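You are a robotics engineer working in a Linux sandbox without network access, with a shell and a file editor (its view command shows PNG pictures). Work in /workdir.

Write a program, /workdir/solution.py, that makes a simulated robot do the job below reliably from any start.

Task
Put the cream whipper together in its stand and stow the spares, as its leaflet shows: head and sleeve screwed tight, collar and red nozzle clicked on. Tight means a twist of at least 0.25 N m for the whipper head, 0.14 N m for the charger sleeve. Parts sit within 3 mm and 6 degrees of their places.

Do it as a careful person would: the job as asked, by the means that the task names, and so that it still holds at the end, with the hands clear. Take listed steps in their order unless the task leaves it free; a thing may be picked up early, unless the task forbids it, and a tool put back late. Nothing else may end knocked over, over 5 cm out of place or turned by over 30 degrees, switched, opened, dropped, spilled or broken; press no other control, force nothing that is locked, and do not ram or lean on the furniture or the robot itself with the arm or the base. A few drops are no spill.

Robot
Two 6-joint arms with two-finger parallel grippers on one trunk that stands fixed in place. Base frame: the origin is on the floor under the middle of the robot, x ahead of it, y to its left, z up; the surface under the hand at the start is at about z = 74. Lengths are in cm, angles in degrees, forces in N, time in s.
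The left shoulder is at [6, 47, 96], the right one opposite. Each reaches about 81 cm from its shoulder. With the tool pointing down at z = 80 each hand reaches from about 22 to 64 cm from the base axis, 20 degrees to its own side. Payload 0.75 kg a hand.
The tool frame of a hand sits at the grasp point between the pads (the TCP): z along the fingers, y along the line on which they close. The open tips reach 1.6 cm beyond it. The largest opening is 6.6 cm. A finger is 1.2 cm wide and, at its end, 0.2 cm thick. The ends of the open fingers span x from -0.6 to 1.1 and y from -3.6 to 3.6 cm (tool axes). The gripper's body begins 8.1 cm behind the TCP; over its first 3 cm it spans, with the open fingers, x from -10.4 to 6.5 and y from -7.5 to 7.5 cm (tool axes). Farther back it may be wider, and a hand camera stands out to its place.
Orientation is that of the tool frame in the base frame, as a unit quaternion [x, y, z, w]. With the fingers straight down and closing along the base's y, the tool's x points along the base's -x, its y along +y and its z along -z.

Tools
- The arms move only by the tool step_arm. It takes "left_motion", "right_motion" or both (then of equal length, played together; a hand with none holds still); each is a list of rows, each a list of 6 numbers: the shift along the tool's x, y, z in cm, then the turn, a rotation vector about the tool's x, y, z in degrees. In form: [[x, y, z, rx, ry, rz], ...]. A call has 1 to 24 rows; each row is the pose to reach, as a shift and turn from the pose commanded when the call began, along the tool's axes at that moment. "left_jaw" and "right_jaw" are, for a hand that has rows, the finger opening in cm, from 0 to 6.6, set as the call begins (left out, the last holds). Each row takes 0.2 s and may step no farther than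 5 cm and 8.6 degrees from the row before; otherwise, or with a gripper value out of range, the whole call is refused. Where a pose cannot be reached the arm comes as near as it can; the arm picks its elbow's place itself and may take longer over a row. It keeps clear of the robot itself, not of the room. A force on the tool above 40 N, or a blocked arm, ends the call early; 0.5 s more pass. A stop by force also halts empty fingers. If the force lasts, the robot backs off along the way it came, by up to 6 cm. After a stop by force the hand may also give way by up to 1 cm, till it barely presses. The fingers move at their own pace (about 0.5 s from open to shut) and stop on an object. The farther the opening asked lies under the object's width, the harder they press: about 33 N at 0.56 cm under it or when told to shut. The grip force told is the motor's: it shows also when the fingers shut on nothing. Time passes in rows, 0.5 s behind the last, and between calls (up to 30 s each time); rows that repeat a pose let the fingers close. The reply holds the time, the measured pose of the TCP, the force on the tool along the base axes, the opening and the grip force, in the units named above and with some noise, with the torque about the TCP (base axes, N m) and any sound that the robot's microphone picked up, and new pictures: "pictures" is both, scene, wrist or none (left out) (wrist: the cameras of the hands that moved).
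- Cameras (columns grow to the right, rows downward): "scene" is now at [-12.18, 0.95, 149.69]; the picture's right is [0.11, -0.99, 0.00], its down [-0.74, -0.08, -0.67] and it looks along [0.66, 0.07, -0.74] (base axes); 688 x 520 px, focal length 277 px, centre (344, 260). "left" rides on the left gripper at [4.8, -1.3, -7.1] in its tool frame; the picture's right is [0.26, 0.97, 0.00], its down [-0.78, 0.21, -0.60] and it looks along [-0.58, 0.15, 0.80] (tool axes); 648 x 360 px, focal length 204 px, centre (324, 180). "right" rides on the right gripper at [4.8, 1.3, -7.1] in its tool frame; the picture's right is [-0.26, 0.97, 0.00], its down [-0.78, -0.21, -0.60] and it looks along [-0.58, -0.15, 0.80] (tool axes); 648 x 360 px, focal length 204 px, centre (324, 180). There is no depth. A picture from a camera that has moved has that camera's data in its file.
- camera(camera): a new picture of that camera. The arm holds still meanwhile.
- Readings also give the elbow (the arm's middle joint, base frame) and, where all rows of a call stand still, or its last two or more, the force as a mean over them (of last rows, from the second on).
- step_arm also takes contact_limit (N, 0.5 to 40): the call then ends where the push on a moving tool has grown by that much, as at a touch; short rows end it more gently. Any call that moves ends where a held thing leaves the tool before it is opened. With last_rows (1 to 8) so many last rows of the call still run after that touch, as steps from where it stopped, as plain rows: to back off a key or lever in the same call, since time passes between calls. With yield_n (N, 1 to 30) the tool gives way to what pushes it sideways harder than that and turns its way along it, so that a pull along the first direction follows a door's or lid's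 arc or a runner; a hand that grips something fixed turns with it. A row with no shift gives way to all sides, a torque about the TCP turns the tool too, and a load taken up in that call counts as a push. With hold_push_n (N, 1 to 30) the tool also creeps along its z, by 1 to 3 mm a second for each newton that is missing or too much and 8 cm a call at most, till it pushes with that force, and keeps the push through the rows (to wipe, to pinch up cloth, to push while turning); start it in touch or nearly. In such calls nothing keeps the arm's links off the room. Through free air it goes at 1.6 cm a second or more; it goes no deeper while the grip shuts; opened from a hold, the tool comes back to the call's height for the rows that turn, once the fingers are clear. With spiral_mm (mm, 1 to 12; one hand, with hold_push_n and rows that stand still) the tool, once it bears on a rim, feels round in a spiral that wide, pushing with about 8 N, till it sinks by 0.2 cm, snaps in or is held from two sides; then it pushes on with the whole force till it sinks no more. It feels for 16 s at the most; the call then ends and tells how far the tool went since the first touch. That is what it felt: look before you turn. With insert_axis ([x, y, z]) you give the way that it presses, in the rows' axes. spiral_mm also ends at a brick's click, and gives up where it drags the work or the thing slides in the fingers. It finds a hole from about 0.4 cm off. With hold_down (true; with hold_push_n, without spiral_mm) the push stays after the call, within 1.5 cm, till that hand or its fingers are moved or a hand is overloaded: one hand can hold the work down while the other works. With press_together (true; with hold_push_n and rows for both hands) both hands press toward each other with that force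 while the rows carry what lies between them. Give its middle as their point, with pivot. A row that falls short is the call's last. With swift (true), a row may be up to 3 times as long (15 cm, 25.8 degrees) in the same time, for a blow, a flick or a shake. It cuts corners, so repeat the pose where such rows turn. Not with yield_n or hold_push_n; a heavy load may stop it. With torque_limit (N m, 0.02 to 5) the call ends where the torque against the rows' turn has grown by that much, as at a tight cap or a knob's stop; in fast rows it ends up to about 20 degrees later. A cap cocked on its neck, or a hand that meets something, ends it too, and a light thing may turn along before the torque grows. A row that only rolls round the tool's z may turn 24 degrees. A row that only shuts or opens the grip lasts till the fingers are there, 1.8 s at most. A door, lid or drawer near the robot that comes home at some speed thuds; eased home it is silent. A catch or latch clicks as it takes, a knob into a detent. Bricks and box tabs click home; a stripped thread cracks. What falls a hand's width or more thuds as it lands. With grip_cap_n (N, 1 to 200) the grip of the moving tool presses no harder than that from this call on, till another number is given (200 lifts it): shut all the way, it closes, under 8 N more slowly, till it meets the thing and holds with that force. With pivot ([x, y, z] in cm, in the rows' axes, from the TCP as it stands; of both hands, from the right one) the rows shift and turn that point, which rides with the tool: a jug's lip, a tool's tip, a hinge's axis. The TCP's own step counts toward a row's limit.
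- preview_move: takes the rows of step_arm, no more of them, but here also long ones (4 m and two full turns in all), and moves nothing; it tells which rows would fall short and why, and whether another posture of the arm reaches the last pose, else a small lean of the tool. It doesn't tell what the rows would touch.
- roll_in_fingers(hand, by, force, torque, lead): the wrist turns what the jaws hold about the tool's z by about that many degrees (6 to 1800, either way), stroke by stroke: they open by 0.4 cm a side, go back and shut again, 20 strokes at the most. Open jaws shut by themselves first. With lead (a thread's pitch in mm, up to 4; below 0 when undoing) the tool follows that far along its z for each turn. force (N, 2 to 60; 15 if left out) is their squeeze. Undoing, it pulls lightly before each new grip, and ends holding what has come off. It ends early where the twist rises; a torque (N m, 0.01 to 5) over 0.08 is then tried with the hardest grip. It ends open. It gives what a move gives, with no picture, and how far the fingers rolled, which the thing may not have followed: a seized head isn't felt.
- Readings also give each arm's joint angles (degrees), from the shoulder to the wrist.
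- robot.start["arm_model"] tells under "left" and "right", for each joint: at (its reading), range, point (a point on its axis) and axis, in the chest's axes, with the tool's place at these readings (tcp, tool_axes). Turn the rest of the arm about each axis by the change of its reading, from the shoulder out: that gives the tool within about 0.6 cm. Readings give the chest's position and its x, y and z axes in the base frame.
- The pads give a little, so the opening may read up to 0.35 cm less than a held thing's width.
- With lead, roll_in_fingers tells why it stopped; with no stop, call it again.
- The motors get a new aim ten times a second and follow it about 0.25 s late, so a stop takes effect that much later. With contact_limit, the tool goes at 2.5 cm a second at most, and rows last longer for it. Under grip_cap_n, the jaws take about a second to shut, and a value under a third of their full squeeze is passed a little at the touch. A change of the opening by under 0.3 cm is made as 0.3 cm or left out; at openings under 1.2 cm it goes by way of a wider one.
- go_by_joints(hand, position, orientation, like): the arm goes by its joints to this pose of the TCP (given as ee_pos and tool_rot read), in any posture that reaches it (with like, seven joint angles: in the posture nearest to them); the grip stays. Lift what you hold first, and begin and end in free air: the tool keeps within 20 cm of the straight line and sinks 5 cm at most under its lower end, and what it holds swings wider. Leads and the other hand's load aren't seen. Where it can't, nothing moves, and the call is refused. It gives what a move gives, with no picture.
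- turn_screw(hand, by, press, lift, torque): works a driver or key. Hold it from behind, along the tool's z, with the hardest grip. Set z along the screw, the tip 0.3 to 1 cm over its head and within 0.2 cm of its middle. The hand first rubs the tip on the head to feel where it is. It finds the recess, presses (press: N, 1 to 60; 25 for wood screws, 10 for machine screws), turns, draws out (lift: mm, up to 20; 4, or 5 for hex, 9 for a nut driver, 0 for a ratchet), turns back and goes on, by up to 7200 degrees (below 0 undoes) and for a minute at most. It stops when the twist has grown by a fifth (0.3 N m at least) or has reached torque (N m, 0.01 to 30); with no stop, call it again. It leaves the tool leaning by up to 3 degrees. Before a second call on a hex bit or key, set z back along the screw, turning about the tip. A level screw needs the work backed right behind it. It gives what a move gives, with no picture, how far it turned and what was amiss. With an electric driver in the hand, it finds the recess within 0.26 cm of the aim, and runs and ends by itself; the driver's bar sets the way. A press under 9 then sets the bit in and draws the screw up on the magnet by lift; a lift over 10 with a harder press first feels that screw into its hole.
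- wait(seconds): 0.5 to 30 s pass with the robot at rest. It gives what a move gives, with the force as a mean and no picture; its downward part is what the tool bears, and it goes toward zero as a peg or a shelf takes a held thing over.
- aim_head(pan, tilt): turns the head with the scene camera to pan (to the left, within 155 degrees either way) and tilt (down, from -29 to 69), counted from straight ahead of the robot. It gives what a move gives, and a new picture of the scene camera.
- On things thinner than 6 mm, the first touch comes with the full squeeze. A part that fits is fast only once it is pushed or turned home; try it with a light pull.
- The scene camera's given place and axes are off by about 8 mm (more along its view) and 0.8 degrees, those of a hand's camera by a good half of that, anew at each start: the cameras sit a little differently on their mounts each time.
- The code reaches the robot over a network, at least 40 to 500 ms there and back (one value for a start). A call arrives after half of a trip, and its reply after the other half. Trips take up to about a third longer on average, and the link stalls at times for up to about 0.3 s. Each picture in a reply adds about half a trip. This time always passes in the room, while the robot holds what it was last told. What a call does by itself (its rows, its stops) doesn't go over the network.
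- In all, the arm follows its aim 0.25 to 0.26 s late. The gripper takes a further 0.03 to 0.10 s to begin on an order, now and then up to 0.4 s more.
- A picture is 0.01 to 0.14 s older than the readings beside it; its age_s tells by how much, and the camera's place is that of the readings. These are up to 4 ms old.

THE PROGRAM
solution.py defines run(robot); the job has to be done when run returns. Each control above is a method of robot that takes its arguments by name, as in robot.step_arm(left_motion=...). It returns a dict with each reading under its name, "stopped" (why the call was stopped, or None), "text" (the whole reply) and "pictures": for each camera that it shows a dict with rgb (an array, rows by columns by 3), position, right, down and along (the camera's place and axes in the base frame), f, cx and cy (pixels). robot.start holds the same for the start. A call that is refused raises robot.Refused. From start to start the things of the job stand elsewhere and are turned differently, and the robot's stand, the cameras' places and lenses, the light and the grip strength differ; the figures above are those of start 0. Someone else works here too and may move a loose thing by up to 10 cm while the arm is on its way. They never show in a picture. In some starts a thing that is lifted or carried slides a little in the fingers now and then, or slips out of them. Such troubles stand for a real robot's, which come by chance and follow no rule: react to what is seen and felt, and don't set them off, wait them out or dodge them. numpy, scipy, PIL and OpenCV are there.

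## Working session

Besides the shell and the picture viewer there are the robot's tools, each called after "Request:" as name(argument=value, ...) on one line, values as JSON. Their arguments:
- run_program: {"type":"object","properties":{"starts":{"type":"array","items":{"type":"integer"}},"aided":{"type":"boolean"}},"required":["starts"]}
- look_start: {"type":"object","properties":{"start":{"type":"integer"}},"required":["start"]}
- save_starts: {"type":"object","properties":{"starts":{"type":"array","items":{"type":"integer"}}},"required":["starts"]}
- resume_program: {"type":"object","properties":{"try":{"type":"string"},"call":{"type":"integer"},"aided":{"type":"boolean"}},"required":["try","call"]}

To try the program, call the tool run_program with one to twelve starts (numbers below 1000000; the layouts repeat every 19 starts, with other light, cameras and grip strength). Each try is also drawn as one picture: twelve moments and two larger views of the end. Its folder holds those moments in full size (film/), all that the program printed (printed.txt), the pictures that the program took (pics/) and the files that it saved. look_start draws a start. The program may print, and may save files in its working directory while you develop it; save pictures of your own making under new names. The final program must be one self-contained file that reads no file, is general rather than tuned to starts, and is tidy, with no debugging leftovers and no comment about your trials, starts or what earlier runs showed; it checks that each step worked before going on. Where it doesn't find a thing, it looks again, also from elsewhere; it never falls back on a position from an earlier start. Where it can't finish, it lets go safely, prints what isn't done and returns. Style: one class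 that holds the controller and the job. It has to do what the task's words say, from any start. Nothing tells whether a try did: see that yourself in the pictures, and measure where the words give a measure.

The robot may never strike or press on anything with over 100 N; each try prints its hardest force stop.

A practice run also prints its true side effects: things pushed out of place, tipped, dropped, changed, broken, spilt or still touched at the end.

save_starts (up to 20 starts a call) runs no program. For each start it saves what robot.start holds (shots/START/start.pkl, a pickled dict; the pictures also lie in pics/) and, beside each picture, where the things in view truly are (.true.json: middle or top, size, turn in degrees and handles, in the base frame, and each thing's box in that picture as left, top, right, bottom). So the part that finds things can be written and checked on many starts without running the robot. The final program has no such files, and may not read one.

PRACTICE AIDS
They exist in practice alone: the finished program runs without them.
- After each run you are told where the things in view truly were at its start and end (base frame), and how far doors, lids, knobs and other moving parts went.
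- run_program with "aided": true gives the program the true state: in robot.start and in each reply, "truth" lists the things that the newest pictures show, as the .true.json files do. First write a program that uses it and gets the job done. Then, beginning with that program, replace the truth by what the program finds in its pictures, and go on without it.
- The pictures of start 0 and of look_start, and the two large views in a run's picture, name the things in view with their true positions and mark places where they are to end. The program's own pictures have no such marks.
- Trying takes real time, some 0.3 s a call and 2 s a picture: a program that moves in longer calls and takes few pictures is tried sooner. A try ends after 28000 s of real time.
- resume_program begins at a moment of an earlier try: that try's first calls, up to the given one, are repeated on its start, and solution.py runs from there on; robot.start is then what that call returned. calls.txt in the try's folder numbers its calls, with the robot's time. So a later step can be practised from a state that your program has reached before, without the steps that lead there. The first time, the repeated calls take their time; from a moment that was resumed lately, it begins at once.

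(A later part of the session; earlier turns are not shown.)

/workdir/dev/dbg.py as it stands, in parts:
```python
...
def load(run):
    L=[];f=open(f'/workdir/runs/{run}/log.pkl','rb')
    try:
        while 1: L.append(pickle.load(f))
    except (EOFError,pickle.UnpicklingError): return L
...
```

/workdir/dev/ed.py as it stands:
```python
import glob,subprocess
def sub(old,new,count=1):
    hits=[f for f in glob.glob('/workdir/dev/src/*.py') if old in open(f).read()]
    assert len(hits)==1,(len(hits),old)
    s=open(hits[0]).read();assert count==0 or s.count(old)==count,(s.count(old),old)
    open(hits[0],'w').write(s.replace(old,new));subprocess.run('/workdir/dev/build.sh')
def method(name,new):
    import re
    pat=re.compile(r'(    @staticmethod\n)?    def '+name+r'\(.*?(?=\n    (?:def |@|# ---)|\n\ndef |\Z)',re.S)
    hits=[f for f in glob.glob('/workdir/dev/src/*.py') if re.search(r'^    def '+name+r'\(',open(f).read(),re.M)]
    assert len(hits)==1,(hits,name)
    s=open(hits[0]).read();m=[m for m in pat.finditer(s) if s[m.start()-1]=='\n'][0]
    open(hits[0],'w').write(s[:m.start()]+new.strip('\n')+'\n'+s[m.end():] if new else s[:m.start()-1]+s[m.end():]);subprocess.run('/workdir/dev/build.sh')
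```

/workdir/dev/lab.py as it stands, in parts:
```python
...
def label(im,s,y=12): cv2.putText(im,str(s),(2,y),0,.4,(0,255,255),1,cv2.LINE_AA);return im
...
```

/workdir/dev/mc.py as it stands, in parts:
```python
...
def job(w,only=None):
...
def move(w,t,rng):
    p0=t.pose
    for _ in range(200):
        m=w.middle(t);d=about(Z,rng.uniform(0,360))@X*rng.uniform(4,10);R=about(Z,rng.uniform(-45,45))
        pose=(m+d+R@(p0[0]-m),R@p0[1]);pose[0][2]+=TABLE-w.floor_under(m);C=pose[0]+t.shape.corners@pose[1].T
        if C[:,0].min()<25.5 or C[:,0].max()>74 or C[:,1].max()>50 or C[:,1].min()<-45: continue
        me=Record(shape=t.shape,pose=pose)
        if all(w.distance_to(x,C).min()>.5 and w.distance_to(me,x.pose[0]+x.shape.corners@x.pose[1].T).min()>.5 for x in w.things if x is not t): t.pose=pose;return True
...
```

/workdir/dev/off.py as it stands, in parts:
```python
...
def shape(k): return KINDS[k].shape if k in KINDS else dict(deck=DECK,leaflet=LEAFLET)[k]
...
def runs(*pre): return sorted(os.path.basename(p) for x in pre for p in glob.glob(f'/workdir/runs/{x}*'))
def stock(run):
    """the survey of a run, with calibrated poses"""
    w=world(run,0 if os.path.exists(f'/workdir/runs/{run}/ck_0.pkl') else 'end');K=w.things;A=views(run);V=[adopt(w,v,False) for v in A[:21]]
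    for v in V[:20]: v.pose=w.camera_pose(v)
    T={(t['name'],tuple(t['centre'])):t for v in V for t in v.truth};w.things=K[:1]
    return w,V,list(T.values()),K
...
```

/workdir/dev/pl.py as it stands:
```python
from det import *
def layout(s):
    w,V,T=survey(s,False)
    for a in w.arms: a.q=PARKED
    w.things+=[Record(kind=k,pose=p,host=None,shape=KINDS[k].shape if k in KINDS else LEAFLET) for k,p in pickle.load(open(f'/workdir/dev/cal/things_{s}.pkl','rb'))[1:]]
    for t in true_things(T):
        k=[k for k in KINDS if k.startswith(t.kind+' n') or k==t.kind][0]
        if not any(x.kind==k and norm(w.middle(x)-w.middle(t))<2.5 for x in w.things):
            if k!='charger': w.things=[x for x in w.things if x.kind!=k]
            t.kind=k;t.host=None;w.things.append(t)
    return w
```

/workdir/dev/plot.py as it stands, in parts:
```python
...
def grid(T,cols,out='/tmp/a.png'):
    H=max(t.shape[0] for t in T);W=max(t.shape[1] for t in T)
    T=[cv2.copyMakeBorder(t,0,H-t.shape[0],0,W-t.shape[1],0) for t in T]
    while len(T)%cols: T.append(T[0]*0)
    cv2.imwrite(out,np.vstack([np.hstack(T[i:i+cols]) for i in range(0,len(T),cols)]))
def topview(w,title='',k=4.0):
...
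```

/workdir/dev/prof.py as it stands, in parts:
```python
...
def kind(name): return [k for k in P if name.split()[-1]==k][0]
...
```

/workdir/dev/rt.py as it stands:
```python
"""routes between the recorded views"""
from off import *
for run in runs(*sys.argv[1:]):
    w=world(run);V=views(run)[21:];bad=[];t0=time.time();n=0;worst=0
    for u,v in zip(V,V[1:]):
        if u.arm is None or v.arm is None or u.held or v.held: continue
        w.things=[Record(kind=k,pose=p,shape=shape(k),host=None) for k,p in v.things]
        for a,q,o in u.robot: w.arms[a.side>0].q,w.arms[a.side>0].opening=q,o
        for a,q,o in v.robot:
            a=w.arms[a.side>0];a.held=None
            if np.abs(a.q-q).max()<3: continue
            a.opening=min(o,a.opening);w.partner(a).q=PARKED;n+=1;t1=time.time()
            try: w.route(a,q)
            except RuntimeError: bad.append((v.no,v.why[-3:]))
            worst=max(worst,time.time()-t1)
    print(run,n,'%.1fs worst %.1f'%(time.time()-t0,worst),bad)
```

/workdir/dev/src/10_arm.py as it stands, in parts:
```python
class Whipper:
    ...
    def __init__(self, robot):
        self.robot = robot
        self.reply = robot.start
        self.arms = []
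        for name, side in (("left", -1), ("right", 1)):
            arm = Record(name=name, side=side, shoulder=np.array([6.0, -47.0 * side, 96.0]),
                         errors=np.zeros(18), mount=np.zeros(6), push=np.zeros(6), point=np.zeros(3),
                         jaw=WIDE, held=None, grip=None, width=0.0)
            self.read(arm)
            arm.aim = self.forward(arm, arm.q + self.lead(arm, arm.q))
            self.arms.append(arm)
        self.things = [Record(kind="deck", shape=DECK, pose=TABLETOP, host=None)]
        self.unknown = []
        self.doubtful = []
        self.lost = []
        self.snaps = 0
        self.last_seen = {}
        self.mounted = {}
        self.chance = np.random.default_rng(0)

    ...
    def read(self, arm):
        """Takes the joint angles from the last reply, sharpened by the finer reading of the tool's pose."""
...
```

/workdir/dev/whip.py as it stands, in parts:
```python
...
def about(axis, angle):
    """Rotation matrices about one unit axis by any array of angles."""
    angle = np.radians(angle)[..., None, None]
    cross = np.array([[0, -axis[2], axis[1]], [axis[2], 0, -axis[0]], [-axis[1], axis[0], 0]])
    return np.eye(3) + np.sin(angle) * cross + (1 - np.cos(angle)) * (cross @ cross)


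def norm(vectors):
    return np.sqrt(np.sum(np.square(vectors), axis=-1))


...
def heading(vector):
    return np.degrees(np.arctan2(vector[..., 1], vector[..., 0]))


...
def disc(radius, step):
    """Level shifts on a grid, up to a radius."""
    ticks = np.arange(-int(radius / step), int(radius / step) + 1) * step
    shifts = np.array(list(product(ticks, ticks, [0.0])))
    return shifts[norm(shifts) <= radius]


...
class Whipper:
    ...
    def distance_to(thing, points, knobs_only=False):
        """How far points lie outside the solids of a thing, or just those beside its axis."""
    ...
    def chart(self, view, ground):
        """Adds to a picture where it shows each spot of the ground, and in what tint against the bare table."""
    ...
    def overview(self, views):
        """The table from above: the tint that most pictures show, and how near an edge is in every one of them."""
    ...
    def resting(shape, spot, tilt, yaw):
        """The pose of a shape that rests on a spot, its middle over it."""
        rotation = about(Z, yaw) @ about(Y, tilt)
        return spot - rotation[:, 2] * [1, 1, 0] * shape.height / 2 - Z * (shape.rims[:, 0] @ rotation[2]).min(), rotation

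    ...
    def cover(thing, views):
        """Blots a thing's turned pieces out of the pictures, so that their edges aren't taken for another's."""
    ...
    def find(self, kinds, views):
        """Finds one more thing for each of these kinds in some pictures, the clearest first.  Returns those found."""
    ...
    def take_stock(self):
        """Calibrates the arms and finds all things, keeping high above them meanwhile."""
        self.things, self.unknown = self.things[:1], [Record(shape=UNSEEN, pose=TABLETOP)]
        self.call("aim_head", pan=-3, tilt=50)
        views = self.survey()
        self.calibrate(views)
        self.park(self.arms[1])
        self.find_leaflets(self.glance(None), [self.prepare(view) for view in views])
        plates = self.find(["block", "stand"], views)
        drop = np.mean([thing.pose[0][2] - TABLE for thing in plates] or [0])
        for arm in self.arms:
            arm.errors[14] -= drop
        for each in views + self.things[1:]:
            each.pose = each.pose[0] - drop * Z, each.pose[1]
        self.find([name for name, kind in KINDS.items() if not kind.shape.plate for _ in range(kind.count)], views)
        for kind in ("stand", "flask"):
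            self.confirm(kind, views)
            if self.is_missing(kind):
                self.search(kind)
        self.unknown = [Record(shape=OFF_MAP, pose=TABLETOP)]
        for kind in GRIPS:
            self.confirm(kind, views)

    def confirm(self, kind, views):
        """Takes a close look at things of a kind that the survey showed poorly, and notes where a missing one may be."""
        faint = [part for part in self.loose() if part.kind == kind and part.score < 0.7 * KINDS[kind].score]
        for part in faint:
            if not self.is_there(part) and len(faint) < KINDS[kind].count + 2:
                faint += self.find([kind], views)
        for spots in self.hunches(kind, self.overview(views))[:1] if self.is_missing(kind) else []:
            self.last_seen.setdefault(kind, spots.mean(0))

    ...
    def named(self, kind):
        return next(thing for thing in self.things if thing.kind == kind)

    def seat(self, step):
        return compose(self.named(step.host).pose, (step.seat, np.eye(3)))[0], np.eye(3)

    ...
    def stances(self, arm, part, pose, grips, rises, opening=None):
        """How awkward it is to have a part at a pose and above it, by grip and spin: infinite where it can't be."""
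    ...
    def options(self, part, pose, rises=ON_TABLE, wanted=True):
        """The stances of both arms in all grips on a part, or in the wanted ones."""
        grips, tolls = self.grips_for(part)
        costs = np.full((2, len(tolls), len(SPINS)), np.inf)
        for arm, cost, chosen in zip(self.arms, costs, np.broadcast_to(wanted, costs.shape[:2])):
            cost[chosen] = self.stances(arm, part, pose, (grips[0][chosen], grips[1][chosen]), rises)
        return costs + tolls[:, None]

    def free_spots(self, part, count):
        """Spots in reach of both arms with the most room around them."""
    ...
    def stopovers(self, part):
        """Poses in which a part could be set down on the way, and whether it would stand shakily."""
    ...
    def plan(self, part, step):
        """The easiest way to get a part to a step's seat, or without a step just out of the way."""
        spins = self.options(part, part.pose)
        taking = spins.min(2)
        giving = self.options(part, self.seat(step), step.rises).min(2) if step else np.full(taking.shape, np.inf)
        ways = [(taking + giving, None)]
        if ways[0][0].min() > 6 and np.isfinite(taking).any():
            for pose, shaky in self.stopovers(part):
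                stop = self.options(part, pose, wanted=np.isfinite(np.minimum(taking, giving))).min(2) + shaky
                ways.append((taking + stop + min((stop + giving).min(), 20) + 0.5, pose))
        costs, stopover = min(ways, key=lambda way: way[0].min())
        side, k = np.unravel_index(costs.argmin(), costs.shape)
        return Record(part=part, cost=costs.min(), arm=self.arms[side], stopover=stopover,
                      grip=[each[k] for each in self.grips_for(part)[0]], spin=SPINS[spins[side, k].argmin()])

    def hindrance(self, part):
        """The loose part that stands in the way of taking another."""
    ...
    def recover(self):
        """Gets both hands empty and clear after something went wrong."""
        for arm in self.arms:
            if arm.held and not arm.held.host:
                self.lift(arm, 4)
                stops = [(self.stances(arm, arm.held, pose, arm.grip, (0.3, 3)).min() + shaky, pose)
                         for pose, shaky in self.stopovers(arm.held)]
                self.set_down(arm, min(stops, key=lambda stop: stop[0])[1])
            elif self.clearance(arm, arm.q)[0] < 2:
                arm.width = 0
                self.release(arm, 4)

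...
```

```bash
cd /workdir && cut -c1-300 /tmp/mc1.txt; ./py - <<'E'
from mc import *
from plot import *
w=layout(28);w.things=[Record(kind=k,pose=p,host=None,shape=KINDS[k].shape if k in KINDS else dict(deck=DECK,leaflet=LEAFLET)[k]) for k,p in pickle.load(open('/tmp/mc_2_28_pin.pkl','rb'))]
for st in STEPS[:3]:
    t=w.named(st.kind);t.host=w.named(st.host);t.pose=w.seat(st)[0],about(Z,20)
t=w.named('pin');st=STEPS[3]
p=w.plan(w.hindrance(t),None);p.part.pose=p.stopover
p=w.plan(t,st);t.pose=p.stopover
print(w.free_spots(t,6))
f=lambda o:[ ' '.join('%d:%.0f'%(TILTS[k%31],c) for k,c in enumerate(r) if np.isfinite(c)) for r in o.min(2)]
print('take',f(w.options(t,t.pose)));print('give',f(w.options(t,w.seat(st),st.rises)))
for pose,sh in w.stopovers(t):
    if abs(pose[1][2,2])>.5 or abs(heading(pose[1][:,2]))%90<1: print(pose[0],pose[1][:,2],f(w.options(t,pose)))
    if norm(pose[0]-w.free_spots(t,1)[0])>4: break
grid([topview(w,k=6)],1)
E
```

```text
ok 19 stand [ 47.25  22.16] -88  fla:l20/1 sea:l10/3 hea:l10/2[l0 160] pin:r-10S0/8>l10/3 col:l-60/3 red:r120S105/8>l80/4 cha:l10/1 sle:l-80/3[l0 160] whi:r20S0/5>l10/2 blu:l0/2 cha:l40/2 cha:l20/1 cha:l20/2
ok 19 stand [ 43.00  19.06] -72  fla:l20/1 sea:l10/3 hea:l20/2[l0 160] pin:r-10S0/8>l10/3 col:l-60/3 red:r120S105/8>l80/4 cha:l10/1 sle:l-80/3[l0 160] whi:r20S0/5>l-10/2 blu:l0/2 cha:l40/2 cha:l20/1 cha:l20/2
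ok 20 stand [ 52.01   7.11] -88  fla:l20/1 sea:l10/3 hea:l20/2[l10 160] pin:l20/4 col:l60/2 red:l-60/4 cha:l30/1 sle:l-70/3[l20 150] whi:l30/3 blu:l30/3 cha:l60/3 cha:r50/2 cha:r40/2
ok 20 stand [46.98 -6.44] -101  fla:l30/1 sea:l30/4 hea:l30/2[l40 120] pin:r20/4 col:l60/2 red:l80/3 cha:r40/2 sle:l90/4[r40 100] whi:l40/4 blu:r20/2 cha:r40/2 cha:r10/1 cha:r10/1
ok 21 stand [46.55 -3.24] -89  fla:l20/1 sea:l20/3 hea:l20/2[l20 140] pin:r30/3 col:l70/2 red:l90/5 cha:l30/2 sle:l-50/2[l30 130] whi:r-20/3 blu:r10/2 cha:r40/2 cha:r20/1 cha:r30/2
ok 21 stand [46.03 -4.57] -93  fla:l20/1 sea:l20/3 hea:l20/2[l20 130] pin:r30/3 col:l70/2 red:l90/5 cha:r40/2 sle:r80/3[l30 120] whi:r-20/3 blu:r10/2 cha:r40/2 cha:r20/1 cha:r30/2
ok 22 stand [ 45.37   0.58] -100  fla:l20/1 sea:l10/3 hea:l20/2[l10 160] pin:r30/4 col:l-80/3 red:r80/4 cha:l20/1 sle:l60/2[l20 150] whi:l30/3 blu:l30/3 cha:r30/2 cha:r20/1 cha:l60/3
ok 22 stand [43.99 -2.08] -118  fla:l20/1 sea:l20/3 hea:l20/2[l20 150] pin:r30/3 col:r90/3 red:r80/4 cha:l30/2 sle:l60/2[l30 130] whi:l20/2 blu:l30/3 cha:r30/2 cha:r20/1 cha:l50/2
ok 23 stand [ 44.60   5.05] 86  fla:l30/1 sea:l20/3 hea:l30/2[r20 140] pin:r-20/4 col:l70/2 red:l80/3 cha:r30/1 sle:l60/2[r30 120] whi:r20S0/4>l20/2 blu:l10/2 cha:r60/3 cha:r20S0/5>l10/1 cha:r60S0/7>l20/1
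ok 23 stand [ 48.17   0.68] 115  fla:l50/2 sea:l40/5 hea:l40/3[r30 130] pin:r20/4 col:l60/2 red:l80/3 cha:r30/1 sle:l60/2[r30 100] whi:r10S0/4>l20/2 blu:l10/2 cha:r30/2 cha:r40/3 cha:r60/3
[array([32.00, -2.00, 74.00]), array([ 33.00,   8.00,  74.00]), array([ 36.00, -10.00,  74.00]), array([ 39.00,  20.00,  74.00]), array([ 43.00, -10.00,  74.00]), array([ 38.00,   2.00,  74.00])]
take ['-150:3 -140:3 150:5', '-150:3 -140:3 150:4']
give ['-90:3 -80:3 -70:3 -60:3 -50:3 -40:2 -30:2 -20:2 -10:4 10:5 20:2 30:2 40:2 50:2 60:2 70:2 80:2 90:2 -90:4 -80:4 -70:3 -60:3 -50:3 -40:3 -30:3 -20:3 -10:5 10:6 20:3 30:3 40:3 50:3 60:3 70:3 80:3 90:3', '-90:3 -80:2 -70:3 -60:3 -50:2 -40:2 -30:2 -20:2 -10:2 0:3 10:2 20:2 30:2 40:2 50:2 60:2 70:2 80:2 90:2 -90:4 -80:3 -70:3 -60:3 -50:3 -40:3 -30:3 -20:3 -10:3 0:4 10:3 20:3 30:3 40:3 50:3 60:3 70:3 80:3 90:3']
[32.00 -2.00 74.00] [ 0.00  0.00  1.00] ['-30:3 -20:2 -10:1 0:2 10:2 20:2 30:1 40:1 50:3 -30:4 -20:3 -10:2 0:3 10:2 20:2 30:2 40:2 50:4', '-30:2 -20:2 -10:1 0:1 10:2 20:1 30:1 40:1 50:3 -30:3 -20:2 -10:2 0:2 10:2 20:2 30:2 40:2 50:6']
[31.15 -2.00 74.60] [ 1.00  0.00  0.00] ['-100:5 -90:3 110:3 120:3 130:5 -100:7 -90:4 110:4 120:3 130:3', '-100:5 -90:3 110:3 120:3 130:5 -100:7 -90:3 110:4 120:3 130:3']
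[32.00 -2.85 74.60] [ 0.00  1.00  0.00] ['-100:7 -90:4 -80:6 -70:4 70:4 80:6 90:4 100:7 -100:4 -90:3 -80:4 -70:5 70:4 80:3 90:3 100:4', '-120:4 -100:6 -90:4 -80:6 -70:6 80:6 90:4 100:6 -120:4 -110:3 -100:3 -90:4 -80:5 -70:6 70:5 80:3 90:3 100:3']
[32.85 -2.00 74.60] [-1.00  0.00  0.00] ['-70:2 -60:3 -50:5 90:2 100:5 -70:3 -60:3 -50:3 90:3 100:7', '-70:2 -60:3 -50:5 90:2 100:4 -70:3 -60:3 -50:3 90:3 100:6']
[32.00 -1.15 74.60] [-0.00 -1.00  0.00] ['-100:6 -90:4 -80:7 80:8 90:4 100:6 -110:4 -100:3 -90:3 -80:5 80:4 90:3 100:4 110:7', '-100:6 -90:4 -80:6 60:4 70:4 80:6 90:4 100:6 -110:5 -100:3 -90:3 -80:4 60:4 70:3 80:3 90:3 100:5 110:8']
[32.00 -2.00 75.70] [ 0.00  0.00 -1.00] ['-150:3 -140:3 150:5', '-150:3 -140:3 150:4']
[ 33.00   8.00  74.00] [ 0.00  0.00  1.00] ['-40:3 -30:2 -20:1 -10:1 0:1 10:1 20:1 30:2 40:2 50:2 -40:3 -30:2 -20:2 -10:2 0:2 10:2 20:2 30:2 40:2 50:3', '-20:2 -10:3 10:3 20:3 30:5 -20:3 -10:4 10:4 20:3 30:6']
```

View /tmp/a.png

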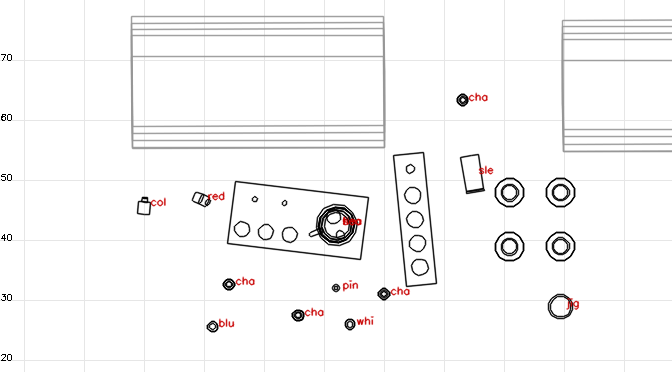

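```bash
cd /workdir && ./py - <<'E'
from ed import *
method('free_spots','''
    def free_spots(self, part):
        """Spots on the table with room around them, first those that both arms reach well."""
        spots = disc(34, 2) * [0.4, 1, 1] + [42, 0, TABLE]
        room = np.min([self.distance_to(thing, spots + 0.9 * Z) - thing.shape.height / 4
                       for thing in self.things if thing is not part], 0)
        room = np.minimum(room, 6) - 0.15 * norm(spots - [33, 0, TABLE])
        for _ in range(10):
            spot = spots[room.argmax()]
            room[norm(spots - spot) < 7] = -99
            yield spot
''')
method('stopovers','''
    def stopovers(self, part, spot):
        """Poses in which a part could be set down on a spot, and whether it would stand shakily."""
        for tilt in KINDS[part.kind].rests:
            for yaw in range(0, 360, 30) if tilt % 180 else [0]:
                pose = self.resting(part.shape, spot, tilt, yaw)
                corners = pose[0] + part.shape.corners @ pose[1].T
                if all(self.distance_to(thing, corners).min() > 1 for thing in self.things if thing is not part):
                    yield pose, not tilt and part.shape.height > 5 * part.shape.pieces[0].r[1]
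''')
sub('''        if ways[0][0].min() > 6 and np.isfinite(taking).any():
            for pose, shaky in self.stopovers(part):
''','''        for tried, spot in enumerate(self.free_spots(part)):
            if np.isinf(taking).all() or min(costs.min() for costs, _ in ways) < max(6, 2 * tried + 4):
                break
            for pose, shaky in self.stopovers(part, spot):
''')
sub('''                stops = [(self.stances(arm, arm.held, pose, arm.grip, (0.3, 3)).min() + shaky, pose)
                         for pose, shaky in self.stopovers(arm.held)]
''','''                stops = [(self.stances(arm, arm.held, pose, arm.grip, (0.3, 3)).min() + shaky + rank / 3, pose)
                         for rank, spot in enumerate(self.free_spots(arm.held))
                         for pose, shaky in self.stopovers(arm.held, spot)]
''')
E
./py - <<'E'
from mc import *
w=layout(28);w.things=[Record(kind=k,pose=p,host=None,shape=KINDS[k].shape if k in KINDS else dict(deck=DECK,leaflet=LEAFLET)[k]) for k,p in pickle.load(open('/tmp/mc_2_28_pin.pkl','rb'))]
print(job(w,lambda st:st.kind=='pin'))
E
./py - <<'E'
from off import *
# where is the table's front edge?
for run in runs('036_start45','037_start56','037_start66'):
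    w,V,T,K=stock(run);V=V[:20];w.things=K
    for v in V: w.chart(v,GROUND-.9*Z)
    o=w.overview(V);print(run,'bare from x',[round(GROUND[0,np.argmax(o.bare[i]),0],1) for i in (150,250,350,450)],'to y',GROUND[np.flatnonzero(o.bare[:,100])[-1],0,1])
E
```

```text
(False, ' pin:(cha)r40S0/23>r140S90/10>r80/4')
036_start45 bare from x [np.float64(31.4), np.float64(31.4), np.float64(31.4), np.float64(31.4)] to y 40.6000000000014
037_start56 bare from x [np.float64(26.8), np.float64(26.8), np.float64(26.6), np.float64(26.8)] to y 46.20000000000148
037_start66 bare from x [np.float64(20.0), np.float64(21.0), np.float64(20.0), np.float64(20.0)] to y 36.20000000000134
```

```bash
cd /workdir && cat dev/src/30_calib.py | sed -n 1,75p; ./py - <<'E'
from off import *
T_=[]
for run in runs('035','036','037'):
    try: w,V,T,K=stock(run)
    except Exception as e: print(run,e);continue
    V=V[:20];w.things=[t for t in K if not t.host]
    for v in V: w.chart(v,GROUND)
    for t in w.things[1:]: w.cover(t,V)
    o=w.overview(V)
    im=cv2.cvtColor(np.uint8((o.table*.5+o.bare*.5)*255).T[::-2,::-2].copy(),cv2.COLOR_GRAY2BGR);im[-1]=im[:,-1]=(0,0,255);T_.append(label(im,run[-2:]))
grid(T_,4)
E
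```

```text
    # ------------------------------------------------------------ pictures and calibration
    def camera_pose(self, view, errors=None):
        """Where a hand's picture was truly taken, given the errors of its arm."""
        errors = view.arm.errors if errors is None else errors
        return compose(self.tool(view.arm, view.q, errors), self.mount_pose(view.arm, errors[..., 6:12]))

    @staticmethod
    def mount_pose(arm, errors):
        place, rotation = MOUNTS[arm.name]
        return place + errors[..., :3], turn(errors[..., 3:]) @ turn(rotation)

    def look(self, arm=None):
        """A new picture from a hand's camera, or from the head's."""
        name = arm.name if arm else "scene"
        picture = self.call("camera", camera=name)["pictures"][name]
        axes = Rotation.from_matrix(np.column_stack([picture[key] for key in ("right", "down", "along")]))
        view = Record(arm=arm, rgb=np.ascontiguousarray(picture["rgb"]), f=picture["f"],
                      centre=np.array([picture["cx"], picture["cy"]]) - 0.5,
                      pose=(np.array(picture["position"]), axes.as_matrix()), q=arm and arm.q,
                      robot=[(each, each.q, each.opening) for each in self.arms])
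        if arm:
            view.pose = self.camera_pose(view)
        return view

    def finger_outline(self, arm, view, mount):
        """Pixels along the open fingers' outline, and the normals toward its bright side."""
        eye = Record(pose=self.mount_pose(arm, mount), f=view.f, centre=view.centre)
        pixels, normals = [], []
        for side, (start, end, bright, count) in product((-1, 1), FINGER_EDGES):
            pixels.append(project(eye, (np.linspace(start, end, count) + Y * WIDE / 2) * [1, side, 1]))
            along = unit(pixels[-1][-1] - pixels[-1][0])
            normals.append(np.tile(side * bright * along[::-1] * [-1, 1], (count, 1)))
        return np.vstack(pixels), np.vstack(normals)

    def calibrate_mount(self, arm, views):
        """Finds how a camera sits on its hand from the outline of the fingers, which all its pictures share."""
        stack = np.sort([view.rgb.max(2) for view in views], axis=0)
        image = cv2.GaussianBlur(stack[len(views) // 3:].mean(0).astype(np.float32), (0, 0), 0.8)
        for reach in (30, 20, 10, 5, 3, 3):
            pixels, normals = self.finger_outline(arm, views[0], arm.mount)
            steps = np.arange(-reach - 1, reach + 1.1, 0.5)
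            values = sample(image, pixels[:, None] + normals[:, None] * steps[:, None])
            rise = values[:, 4:] - values[:, :-4]
            miss = steps[2] + 0.5 * peak(rise, (rise / (values[:, :-4] + (20 if reach > 5 else 1e4))).argmax(1))
            good = (rise.max(1) > 15) & (np.abs(pixels - views[0].centre) < views[0].centre - 3).all(1)
            slope = np.stack([((self.finger_outline(arm, views[0], arm.mount + 0.01 * step)[0] - pixels)
                               * normals).sum(1) / 0.01 for step in np.eye(6)], 1)
            change, prior = np.zeros(6), np.repeat([1.0, 0.5], 3) * reach / 3
            for scale in (1, 0.5, 0.25, 0.15):
                weight = good / (1 + ((miss - slope @ change) / (scale * reach)) ** 2)
                change = np.linalg.solve((slope.T * weight) @ slope + np.diag(prior),
                                         slope.T @ (weight * miss) - prior * arm.mount)
            arm.mount = arm.mount + change
        if np.median(np.abs(miss)) > 0.8:
            raise RuntimeError(f"the {arm.name} camera doesn't show its fingers as expected")

    def open_pixels(self, view):
        """Where in a picture the robot itself doesn't stand in the way."""
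        mask = np.ones(view.rgb.shape[:2], np.uint8)
        for arm, q, opening in view.robot:
            place, rotation = self.tool(arm, q)
            for side, piece in product((-1, 1), FINGER_PIECES):
                corners = [(0.35 + way * half, side * (opening / 2 + out), z)
                           for z, out, half in piece for way in (-1, 1)]
                corners = (place + np.array(corners) @ rotation.T - view.pose[0]) @ view.pose[1]
                if corners[:, 2].max() > 0.5:
                    pixels = corners[:, :2] / np.maximum(corners[:, 2:], 0.2) * view.f + view.centre
                    cv2.fillConvexPoly(mask, cv2.convexHull(np.round(pixels).astype(np.int32)), 0)
            if arm is not view.arm:
                centres, radii = self.arm_balls(arm, q, np.array(BODY_BALLS))
                for centre, radius in zip(centres[0], radii):
                    if (centre - view.pose[0]) @ view.pose[1][:, 2] > radius + 1:
                        rim = about(unit(centre - view.pose[0]), np.arange(0, 360, 30)) @ unit(
                            np.cross(centre - view.pose[0], view.pose[1][:, 1]))
```

View /tmp/a.png

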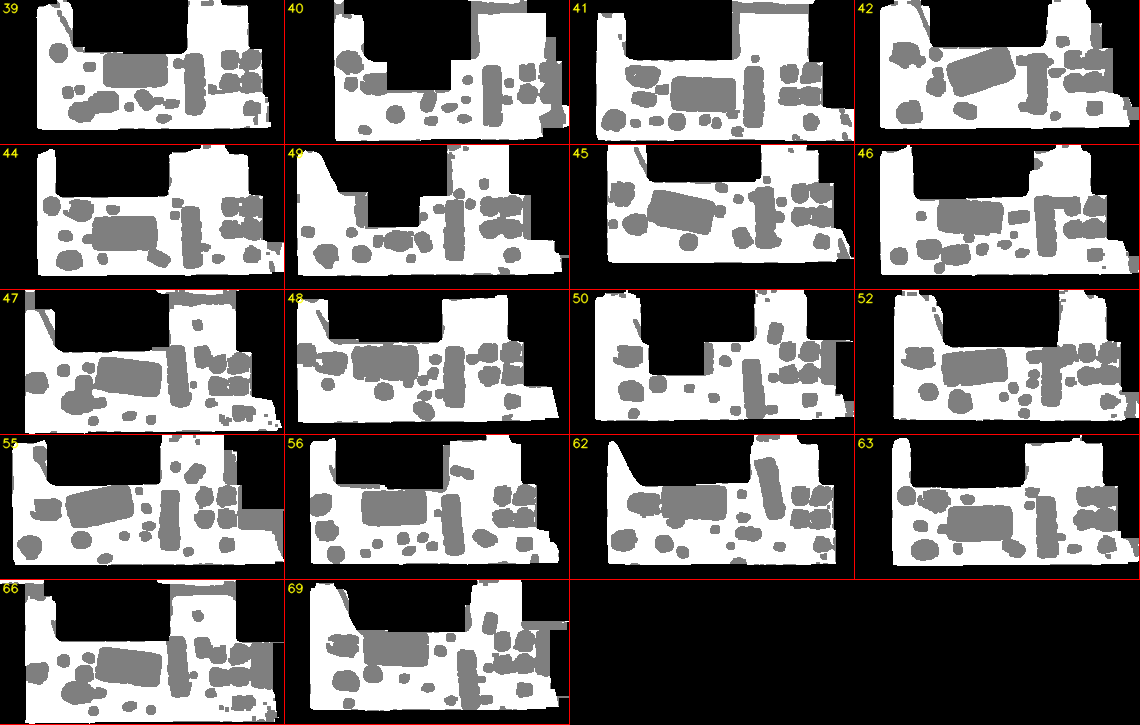

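```bash
cd /workdir && ./py - <<'E'
from ed import *
method('free_spots','''
    def free_spots(self, part):
        """Spots on the table with room around them, first those that both arms reach well."""
        room = np.min([self.distance_to(thing, self.inland + 0.9 * Z) - thing.shape.height / 4
                       for thing in self.things if thing is not part], 0)
        room = np.minimum(room, 6) - 0.15 * norm(self.inland - [33, 0, TABLE])
        for _ in range(10):
            spot = self.inland[room.argmax()]
            room[norm(self.inland - spot) < 7] = -99
            yield spot
''')
sub('''        self.find([name for name, kind in KINDS.items() if not kind.shape.plate for _ in range(kind.count)], views)
''','''        self.find([name for name, kind in KINDS.items() if not kind.shape.plate for _ in range(kind.count)], views)
        self.map_table(views)
''')
sub('''    def confirm(self, kind, views):''','''    def map_table(self, views):
        """Notes the spots that lie well inside the table's edges, and clear of the robot."""
        depth = cv2.distanceTransform(self.overview(views).table, cv2.DIST_L2, 3)[::10, ::5] * CELL
        spots = GROUND[::10, ::5] * [1, 1, 0] + TABLE * Z
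        self.inland = spots[(depth > 4.5) & (spots[..., 0] > 28)]
        if not len(self.inland):
            raise RuntimeError("the pictures don't show the table")

    def confirm(self, kind, views):''')
sub('''        self.doubtful = []
        self.lost = []
''','''        self.inland = []
        self.doubtful = []
        self.lost = []
''')
s=open('dev/pl.py').read()
s=s.replace("    return w\n","""    b=w.named('brown bottle').pose[0];w.edge=b[0]-18,b[1]+77.5;G=(GROUND[::10,::5]*[1,1,0]+TABLE*Z).reshape(-1,3)
    w.inland=G[(G[:,0]>max(28,w.edge[0]+5.2))&(G[:,1]<w.edge[1]-5.2)&(G[:,0]<b[0]+8)&(G[:,1]>-45)]
    return w
""")
open('dev/pl.py','w').write(s)
s=open('dev/mc.py').read().replace("C[:,0].min()<25.5","C[:,0].min()<w.edge[0]+1").replace("C[:,1].max()>50","C[:,1].max()>w.edge[1]-1");open('dev/mc.py','w').write(s)
E
timeout 300 ./py dev/pl2.py 26 28
```

```text
7 fla:l20/1 sea:l20/3 hea:l20/2[l20 130] pin:r30/5 col:r90/6 red:r90/8 cha:r50/3 sle:r80/3[l30 110] whi:r30S0/5>l20/2 blu:l10/2 cha:r20S0/6>l40/2 cha:r30S0/6>l20/1 cha:r50S0/6>l20/1 40s
9 fla:l30/1 sea:l20/3 hea:l30/2[r20 160] pin:r140S90/12>r80/4 col:l90/3 red:l90/4 cha:r30/1 sle:r80/5[r30 140] whi:l20/3 blu:l10/2 cha:l40/2 cha:l20/1 cha:r40/6 30s
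```

Request:
run_program(starts=[74,85,82,67,51,53], aided=true)

```text
start 74: the program ran to its end; ended at 2609 s after 1022 calls; force stops 0; side effects: none; picture: runs/038_start74/film.png
truly, at the start (base frame, cm): whipper stand middle [49.8, 15.9, 76.3], turned -77.0 degrees; whipper flask middle [47.9, 36.9, 79.7], turned 177.0 degrees; neck seal middle [36.1, 23.4, 74.5], turned -7.0 degrees; valve pin middle [55.7, 0.2, 74.8], turned -6.0 degrees; white nozzle middle [31.4, -19.4, 75.1], turned -46.0 degrees; blue nozzle middle [37.7, 6.2, 75.1], turned -55.0 degrees; cream charger middle [65.0, -14.3, 77.2], turned 92.0 degrees; cream charger middle [37.6, -2.2, 77.2], turned -168.0 degrees; cream charger middle [41.5, -3.9, 77.2], turned -113.0 degrees; cream charger middle [28.8, 13.5, 77.2], turned 173.0 degrees; whipper head middle [33.0, 43.7, 76.6], turned 87.0 degrees; valve collar middle [71.2, 39.8, 75.0], turned 44.0 degrees; red nozzle middle [48.9, -2.5, 74.8], turned -143.0 degrees; charger sleeve middle [62.4, -21.9, 75.5], turned -45.0 degrees; charger block middle [44.0, -12.0, 76.0], turned -90.0 degrees; cacao liqueur bottle middle [44.0, -26.0, 82.0], turned -90.0 degrees
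truly, at the end (base frame, cm): whipper stand middle [49.8, 15.9, 76.3], turned -77.0 degrees; whipper flask middle [48.4, 22.3, 81.1], turned 88.0 degrees; white nozzle middle [47.9, 12.9, 76.5], turned 34.0 degrees; blue nozzle middle [48.9, 8.0, 76.5], turned -46.0 degrees; cream charger middle [54.4, 7.7, 78.6], turned 148.0 degrees; cream charger middle [52.5, 15.5, 78.6], turned -110.0 degrees; cream charger middle [53.4, 11.6, 78.6], turned -53.0 degrees; whipper head middle [48.6, 23.2, 88.2], turned -15.0 degrees; valve collar middle [46.7, 22.8, 89.6], turned -154.0 degrees; red nozzle middle [46.7, 22.8, 91.4], turned -177.0 degrees; charger sleeve middle [49.8, 21.9, 92.4], turned 56.0 degrees; brass jigger middle [34.0, -34.5, 77.7], turned -90.0 degrees; blue curacao bottle middle [44.0, -34.5, 82.0], turned -90.0 degrees; dust cover middle [33.0, -64.5, 77.0], turned -90.0 degrees; cacao liqueur bottle middle [44.0, -26.0, 82.0], turned -90.0 degrees; dust cover middle [33.0, -71.3, 77.0], turned -90.0 degrees
Trouble: the flask isn't where it was.

start 85: the program ran to its end; ended at 1959 s after 791 calls; force stops 0; side effects: none; picture: runs/038_start85/film.png
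truly, at the start (base frame, cm): whipper stand middle [43.5, 4.2, 76.3], turned 83.0 degrees; whipper flask middle [32.9, 24.0, 79.7], turned -89.0 degrees; neck seal middle [40.9, 22.3, 74.5], turned -103.0 degrees; valve pin middle [40.2, -21.5, 74.8], turned -117.0 degrees; white nozzle middle [26.3, -4.4, 75.1], turned -163.0 degrees; blue nozzle middle [25.9, 18.4, 75.1], turned 157.0 degrees; cream charger middle [32.9, 15.7, 77.2], turned 147.0 degrees; cream charger middle [33.0, -28.3, 77.2], turned -100.0 degrees; cream charger middle [63.5, -23.3, 77.2], turned 24.0 degrees; cream charger middle [27.7, 4.2, 77.2], turned 114.0 degrees; whipper head middle [41.2, 42.1, 76.6], turned -5.0 degrees; valve collar middle [46.1, 30.4, 75.0], turned 15.0 degrees; red nozzle middle [47.2, 20.4, 74.8], turned -115.0 degrees; charger sleeve middle [51.3, -24.8, 75.5], turned -171.0 degrees; cacao liqueur bottle middle [39.0, -31.0, 82.0], turned -90.0 degrees; charger block middle [43.6, -15.3, 76.0], turned -85.0 degrees
truly, at the end (base frame, cm): whipper stand middle [43.6, 4.2, 76.3], turned 83.0 degrees; whipper flask middle [42.6, -2.2, 81.1], turned 46.0 degrees; white nozzle middle [46.5, 6.3, 76.5], turned -82.0 degrees; blue nozzle middle [47.1, 11.3, 76.5], turned -93.0 degrees; cream charger middle [41.1, 5.6, 78.6], turned 166.0 degrees; cream charger middle [42.1, 13.5, 78.6], turned -31.0 degrees; cream charger middle [41.6, 9.6, 78.6], turned 144.0 degrees; whipper head middle [42.5, -1.3, 88.2], turned 7.0 degrees; valve collar middle [40.9, -2.4, 89.6], turned 144.0 degrees; red nozzle middle [40.9, -2.4, 91.4], turned 141.0 degrees; charger sleeve middle [44.1, -2.0, 92.4], turned -177.0 degrees; blue curacao bottle middle [39.0, -39.5, 82.0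], turned -90.0 degrees; brass jigger middle [29.0, -39.5, 77.7], turned -90.0 degrees; cacao liqueur bottle middle [39.0, -31.0, 82.0], turned -90.0 degrees; banana liqueur bottle middle [48.0, -39.5, 82.0], turned -90.0 degrees; white rum bottle middle [48.0, -31.0, 82.0], turned -90.0 degrees

start 82: the program ran to its end; ended at 2384 s after 951 calls; force stops 0; side effects: none; picture: runs/038_start82/film.png
truly, at the start (base frame, cm): whipper stand middle [43.1, 5.8, 76.3], turned -89.0 degrees; whipper flask middle [51.8, 23.1, 79.7], turned -45.0 degrees; neck seal middle [54.3, 35.1, 74.5], turned -72.0 degrees; valve pin middle [37.3, -26.4, 74.8], turned -51.0 degrees; white nozzle middle [50.1, -14.1, 75.1], turned -60.0 degrees; blue nozzle middle [40.8, 20.4, 75.1], turned 19.0 degrees; cream charger middle [54.9, -14.8, 77.2], turned -107.0 degrees; cream charger middle [32.7, -30.9, 77.2], turned 142.0 degrees; cream charger middle [52.2, 10.7, 77.2], turned -130.0 degrees; cream charger middle [30.8, -20.8, 78.2], turned 110.0 degrees; whipper head middle [32.1, 28.4, 76.6], turned 11.0 degrees; valve collar middle [42.1, 29.2, 75.0], turned -83.0 degrees; red nozzle middle [32.9, 14.7, 74.8], turned -167.0 degrees; charger sleeve middle [33.0, -7.5, 75.5], turned -119.0 degrees; cacao liqueur bottle middle [44.0, -36.0, 82.0], turned -90.0 degrees; charger block middle [41.4, -20.7, 76.0], turned -89.0 degrees
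truly, at the end (base frame, cm): whipper stand middle [43.1, 5.8, 76.3], turned -89.0 degrees; whipper flask middle [42.9, 12.4, 81.1], turned -19.0 degrees; white nozzle middle [40.5, 3.3, 76.5], turned -10.0 degrees; blue nozzle middle [40.6, -1.7, 76.5], turned 88.0 degrees; cream charger middle [45.7, 4.9, 78.6], turned -18.0 degrees; cream charger middle [45.8, -3.1, 78.6], turned -98.0 degrees; cream charger middle [45.7, 0.8, 78.6], turned 30.0 degrees; whipper head middle [42.9, 13.2, 88.2], turned 1.0 degrees; valve collar middle [41.1, 12.3, 89.6], turned 158.0 degrees; red nozzle middle [41.1, 12.3, 91.4], turned 149.0 degrees; charger sleeve middle [44.3, 12.4, 92.4], turned -155.0 degrees; brass jigger middle [34.0, -44.5, 77.7], turned -90.0 degrees; blue curacao bottle middle [44.0, -44.5, 82.0], turned -90.0 degrees; cacao liqueur bottle middle [44.0, -36.0, 82.0], turned -90.0 degrees; banana liqueur bottle middle [53.0, -44.5, 82.0], turned -90.0 degrees; white rum bottle middle [53.0, -36.0, 82.0], turned -90.0 degrees
Trouble: the pin has moved.
Trouble: the pin isn't where it was.
Trouble: the sleeve doesn't go into its place.

start 67: the program ran to its end; ended at 876 s after 377 calls; force stops 0; side effects: cw bottle on the floor; picture: runs/038_start67/film.png
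truly, at the start (base frame, cm): whipper stand middle [50.0, 15.5, 76.3], turned -90.0 degrees; whipper flask middle [49.3, 36.3, 79.7], turned 116.0 degrees; neck seal middle [38.4, 16.2, 74.5], turned 72.0 degrees; white nozzle middle [37.3, -6.1, 75.1], turned 140.0 degrees; blue nozzle middle [41.6, 6.4, 75.1], turned 67.0 degrees; cream charger middle [50.8, -4.7, 77.2], turned -140.0 degrees; cream charger middle [42.5, 0.5, 77.2], turned -147.0 degrees; cream charger middle [50.8, -19.2, 77.2], turned -59.0 degrees; cream charger middle [36.5, -0.5, 77.2], turned 160.0 degrees; whipper head middle [53.0, 47.2, 76.6], turned 127.0 degrees; valve collar middle [41.2, 38.6, 75.0], turned -158.0 degrees; red nozzle middle [45.6, -3.6, 74.8], turned -18.0 degrees; charger sleeve middle [30.4, 0.3, 75.5], turned 53.0 degrees; cacao liqueur bottle middle [44.0, -26.0, 82.0], turned -90.0 degrees; charger block middle [44.0, -12.0, 76.0], turned -90.0 degrees; whipper leaflet middle [69.4, 15.5, 87.3], turned -90.0 degrees
truly, at the end (base frame, cm): whipper stand middle [50.0, 15.5, 76.3], turned -90.0 degrees; neck seal middle [38.4, 16.2, 74.5], turned 72.0 degrees; valve pin middle [57.6, 14.5, 74.8], turned -3.0 degrees; white nozzle middle [37.3, -6.1, 75.1], turned 140.0 degrees; blue nozzle middle [41.6, 6.4, 75.1], turned 67.0 degrees; cream charger middle [50.8, -4.7, 77.2], turned -140.0 degrees; cream charger middle [42.5, 0.5, 77.2], turned -147.0 degrees; cream charger middle [50.8, -19.2, 77.2], turned -59.0 degrees; cream charger middle [36.5, -0.5, 77.2], turned 160.0 degrees; whipper head middle [53.0, 47.2, 76.6], turned 127.0 degrees; valve collar middle [39.3, 48.4, 75.0], turned 105.0 degrees; red nozzle middle [45.6, -3.6, 74.8], turned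 -18.0 degrees; charger sleeve middle [30.4, 0.3, 75.5], turned 53.0 degrees; brass jigger middle [34.0, -34.5, 77.7], turned -90.0 degrees; blue curacao bottle middle [44.0, -34.5, 82.0], turned -90.0 degrees; dust cover middle [33.0, -64.5, 77.0], turned -90.0 degrees
Trouble: the flask slipped out of the fingers.
Stopping, because the flask is nowhere to be seen. Not done: flask on stand, seal on flask, head on flask, pin on head, collar on head, red nozzle on head, charger on head, sleeve on head, white nozzle on stand, blue nozzle on stand, charger on stand, charger on stand, charger on stand.

start 51: the program ran to its end; ended at 746 s after 311 calls; force stops 0; side effects: cw head is still touched; picture: runs/038_start51/film.png
truly, at the start (base frame, cm): whipper stand middle [51.6, 3.1, 76.3], turned -86.0 degrees; whipper flask middle [31.6, 26.3, 79.7], turned 15.0 degrees; neck seal middle [39.8, 19.6, 74.5], turned -98.0 degrees; valve pin middle [49.2, -30.2, 74.8], turned -54.0 degrees; white nozzle middle [40.9, -5.6, 75.1], turned -119.0 degrees; blue nozzle middle [34.7, 37.8, 75.1], turned -94.0 degrees; cream charger middle [42.1, 0.2, 77.2], turned -70.0 degrees; cream charger middle [28.3, -9.0, 77.2], turned 119.0 degrees; cream charger middle [32.5, -1.7, 77.2], turned -114.0 degrees; cream charger middle [44.8, -29.3, 77.2], turned 36.0 degrees; whipper head middle [50.7, 22.2, 76.6], turned 9.0 degrees; valve collar middle [39.2, 34.5, 75.0], turned -128.0 degrees; red nozzle middle [40.4, 9.9, 74.8], turned -94.0 degrees; charger sleeve middle [56.6, -15.3, 75.5], turned -23.0 degrees; cacao liqueur bottle middle [44.0, -36.0, 82.0], turned -90.0 degrees; charger block middle [44.0, -22.0, 76.0], turned -90.0 degrees
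truly, at the end (base frame, cm): whipper stand middle [51.6, 3.1, 76.3], turned -86.0 degrees; whipper flask middle [51.1, 9.7, 81.2], turned -54.0 degrees; white nozzle middle [40.9, -5.6, 75.1], turned -119.0 degrees; blue nozzle middle [34.7, 37.8, 75.1], turned -94.0 degrees; cream charger middle [42.1, 0.2, 77.2], turned -70.0 degrees; cream charger middle [28.3, -9.0, 77.2], turned 119.0 degrees; cream charger middle [32.5, -1.7, 77.2], turned -114.0 degrees; cream charger middle [44.8, -29.3, 77.2], turned 36.0 degrees; whipper head middle [50.3, 10.6, 88.3], turned 45.0 degrees; valve collar middle [39.2, 34.5, 75.0], turned -128.0 degrees; red nozzle middle [40.4, 9.9, 74.8], turned -94.0 degrees; charger sleeve middle [56.6, -15.3, 75.5], turned -23.0 degrees; whipper leaflet middle [69.2, 10.8, 87.3], turned -89.0 degrees; brass jigger middle [34.0, -44.5, 77.7], turned -90.0 degrees; blue curacao bottle middle [44.0, -44.5, 82.0], turned -90.0 degrees; cacao liqueur bottle middle [44.0, -36.0, 82.0], turned -90.0 degrees
Trouble: the head slipped out of the fingers.

start 53: the program ran to its end; ended at 1697 s after 822 calls; force stops 0; side effects: none; picture: runs/038_start53/film.png
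truly, at the start (base frame, cm): whipper stand middle [52.7, 1.7, 76.3], turned -90.0 degrees; whipper flask middle [38.4, 35.4, 79.7], turned -45.0 degrees; neck seal middle [43.0, 13.1, 74.5], turned 2.0 degrees; valve pin middle [42.9, -24.4, 75.8], turned -76.0 degrees; white nozzle middle [41.7, 4.5, 75.1], turned -22.0 degrees; blue nozzle middle [34.8, -1.1, 75.1], turned 48.0 degrees; cream charger middle [32.9, -17.2, 77.2], turned 38.0 degrees; cream charger middle [34.6, -28.6, 77.2], turned -87.0 degrees; cream charger middle [30.8, -13.1, 77.2], turned 168.0 degrees; cream charger middle [57.9, -17.0, 77.2], turned -49.0 degrees; whipper head middle [51.6, 30.1, 76.6], turned -172.0 degrees; valve collar middle [42.3, 24.1, 75.0], turned 152.0 degrees; red nozzle middle [32.2, 6.8, 74.8], turned 95.0 degrees; charger sleeve middle [40.0, -3.6, 75.5], turned -71.0 degrees; cacao liqueur bottle middle [44.0, -36.0, 82.0], turned -90.0 degrees; charger block middle [44.0, -22.0, 76.0], turned -90.0 degrees
truly, at the end (base frame, cm): whipper stand middle [52.7, 1.7, 76.3], turned -90.0 degrees; whipper flask middle [52.6, 8.2, 81.1], turned 156.0 degrees; white nozzle middle [50.1, -0.8, 76.5], turned -57.0 degrees; blue nozzle middle [50.2, -5.8, 76.5], turned 59.0 degrees; cream charger middle [55.3, -3.3, 78.6], turned 179.0 degrees; cream charger middle [55.3, 0.7, 78.6], turned -16.0 degrees; cream charger middle [55.3, -7.3, 78.6], turned -69.0 degrees; whipper head middle [52.0, 8.9, 88.2], turned 40.0 degrees; valve collar middle [51.3, 7.1, 89.6], turned 174.0 degrees; red nozzle middle [51.3, 7.1, 91.4], turned 166.0 degrees; charger sleeve middle [53.7, 9.2, 92.4], turned 94.0 degrees; brass jigger middle [34.0, -44.5, 77.7], turned -90.0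 degrees; blue curacao bottle middle [44.0, -44.5, 82.0], turned -90.0 degrees; cacao liqueur bottle middle [44.0, -36.0, 82.0], turned -90.0 degrees; banana liqueur bottle middle [53.0, -44.5, 82.0], turned -90.0 degrees; white rum bottle middle [53.0, -36.0, 82.0], turned -90.0 degrees
Trouble: the seal isn't where it was.
```

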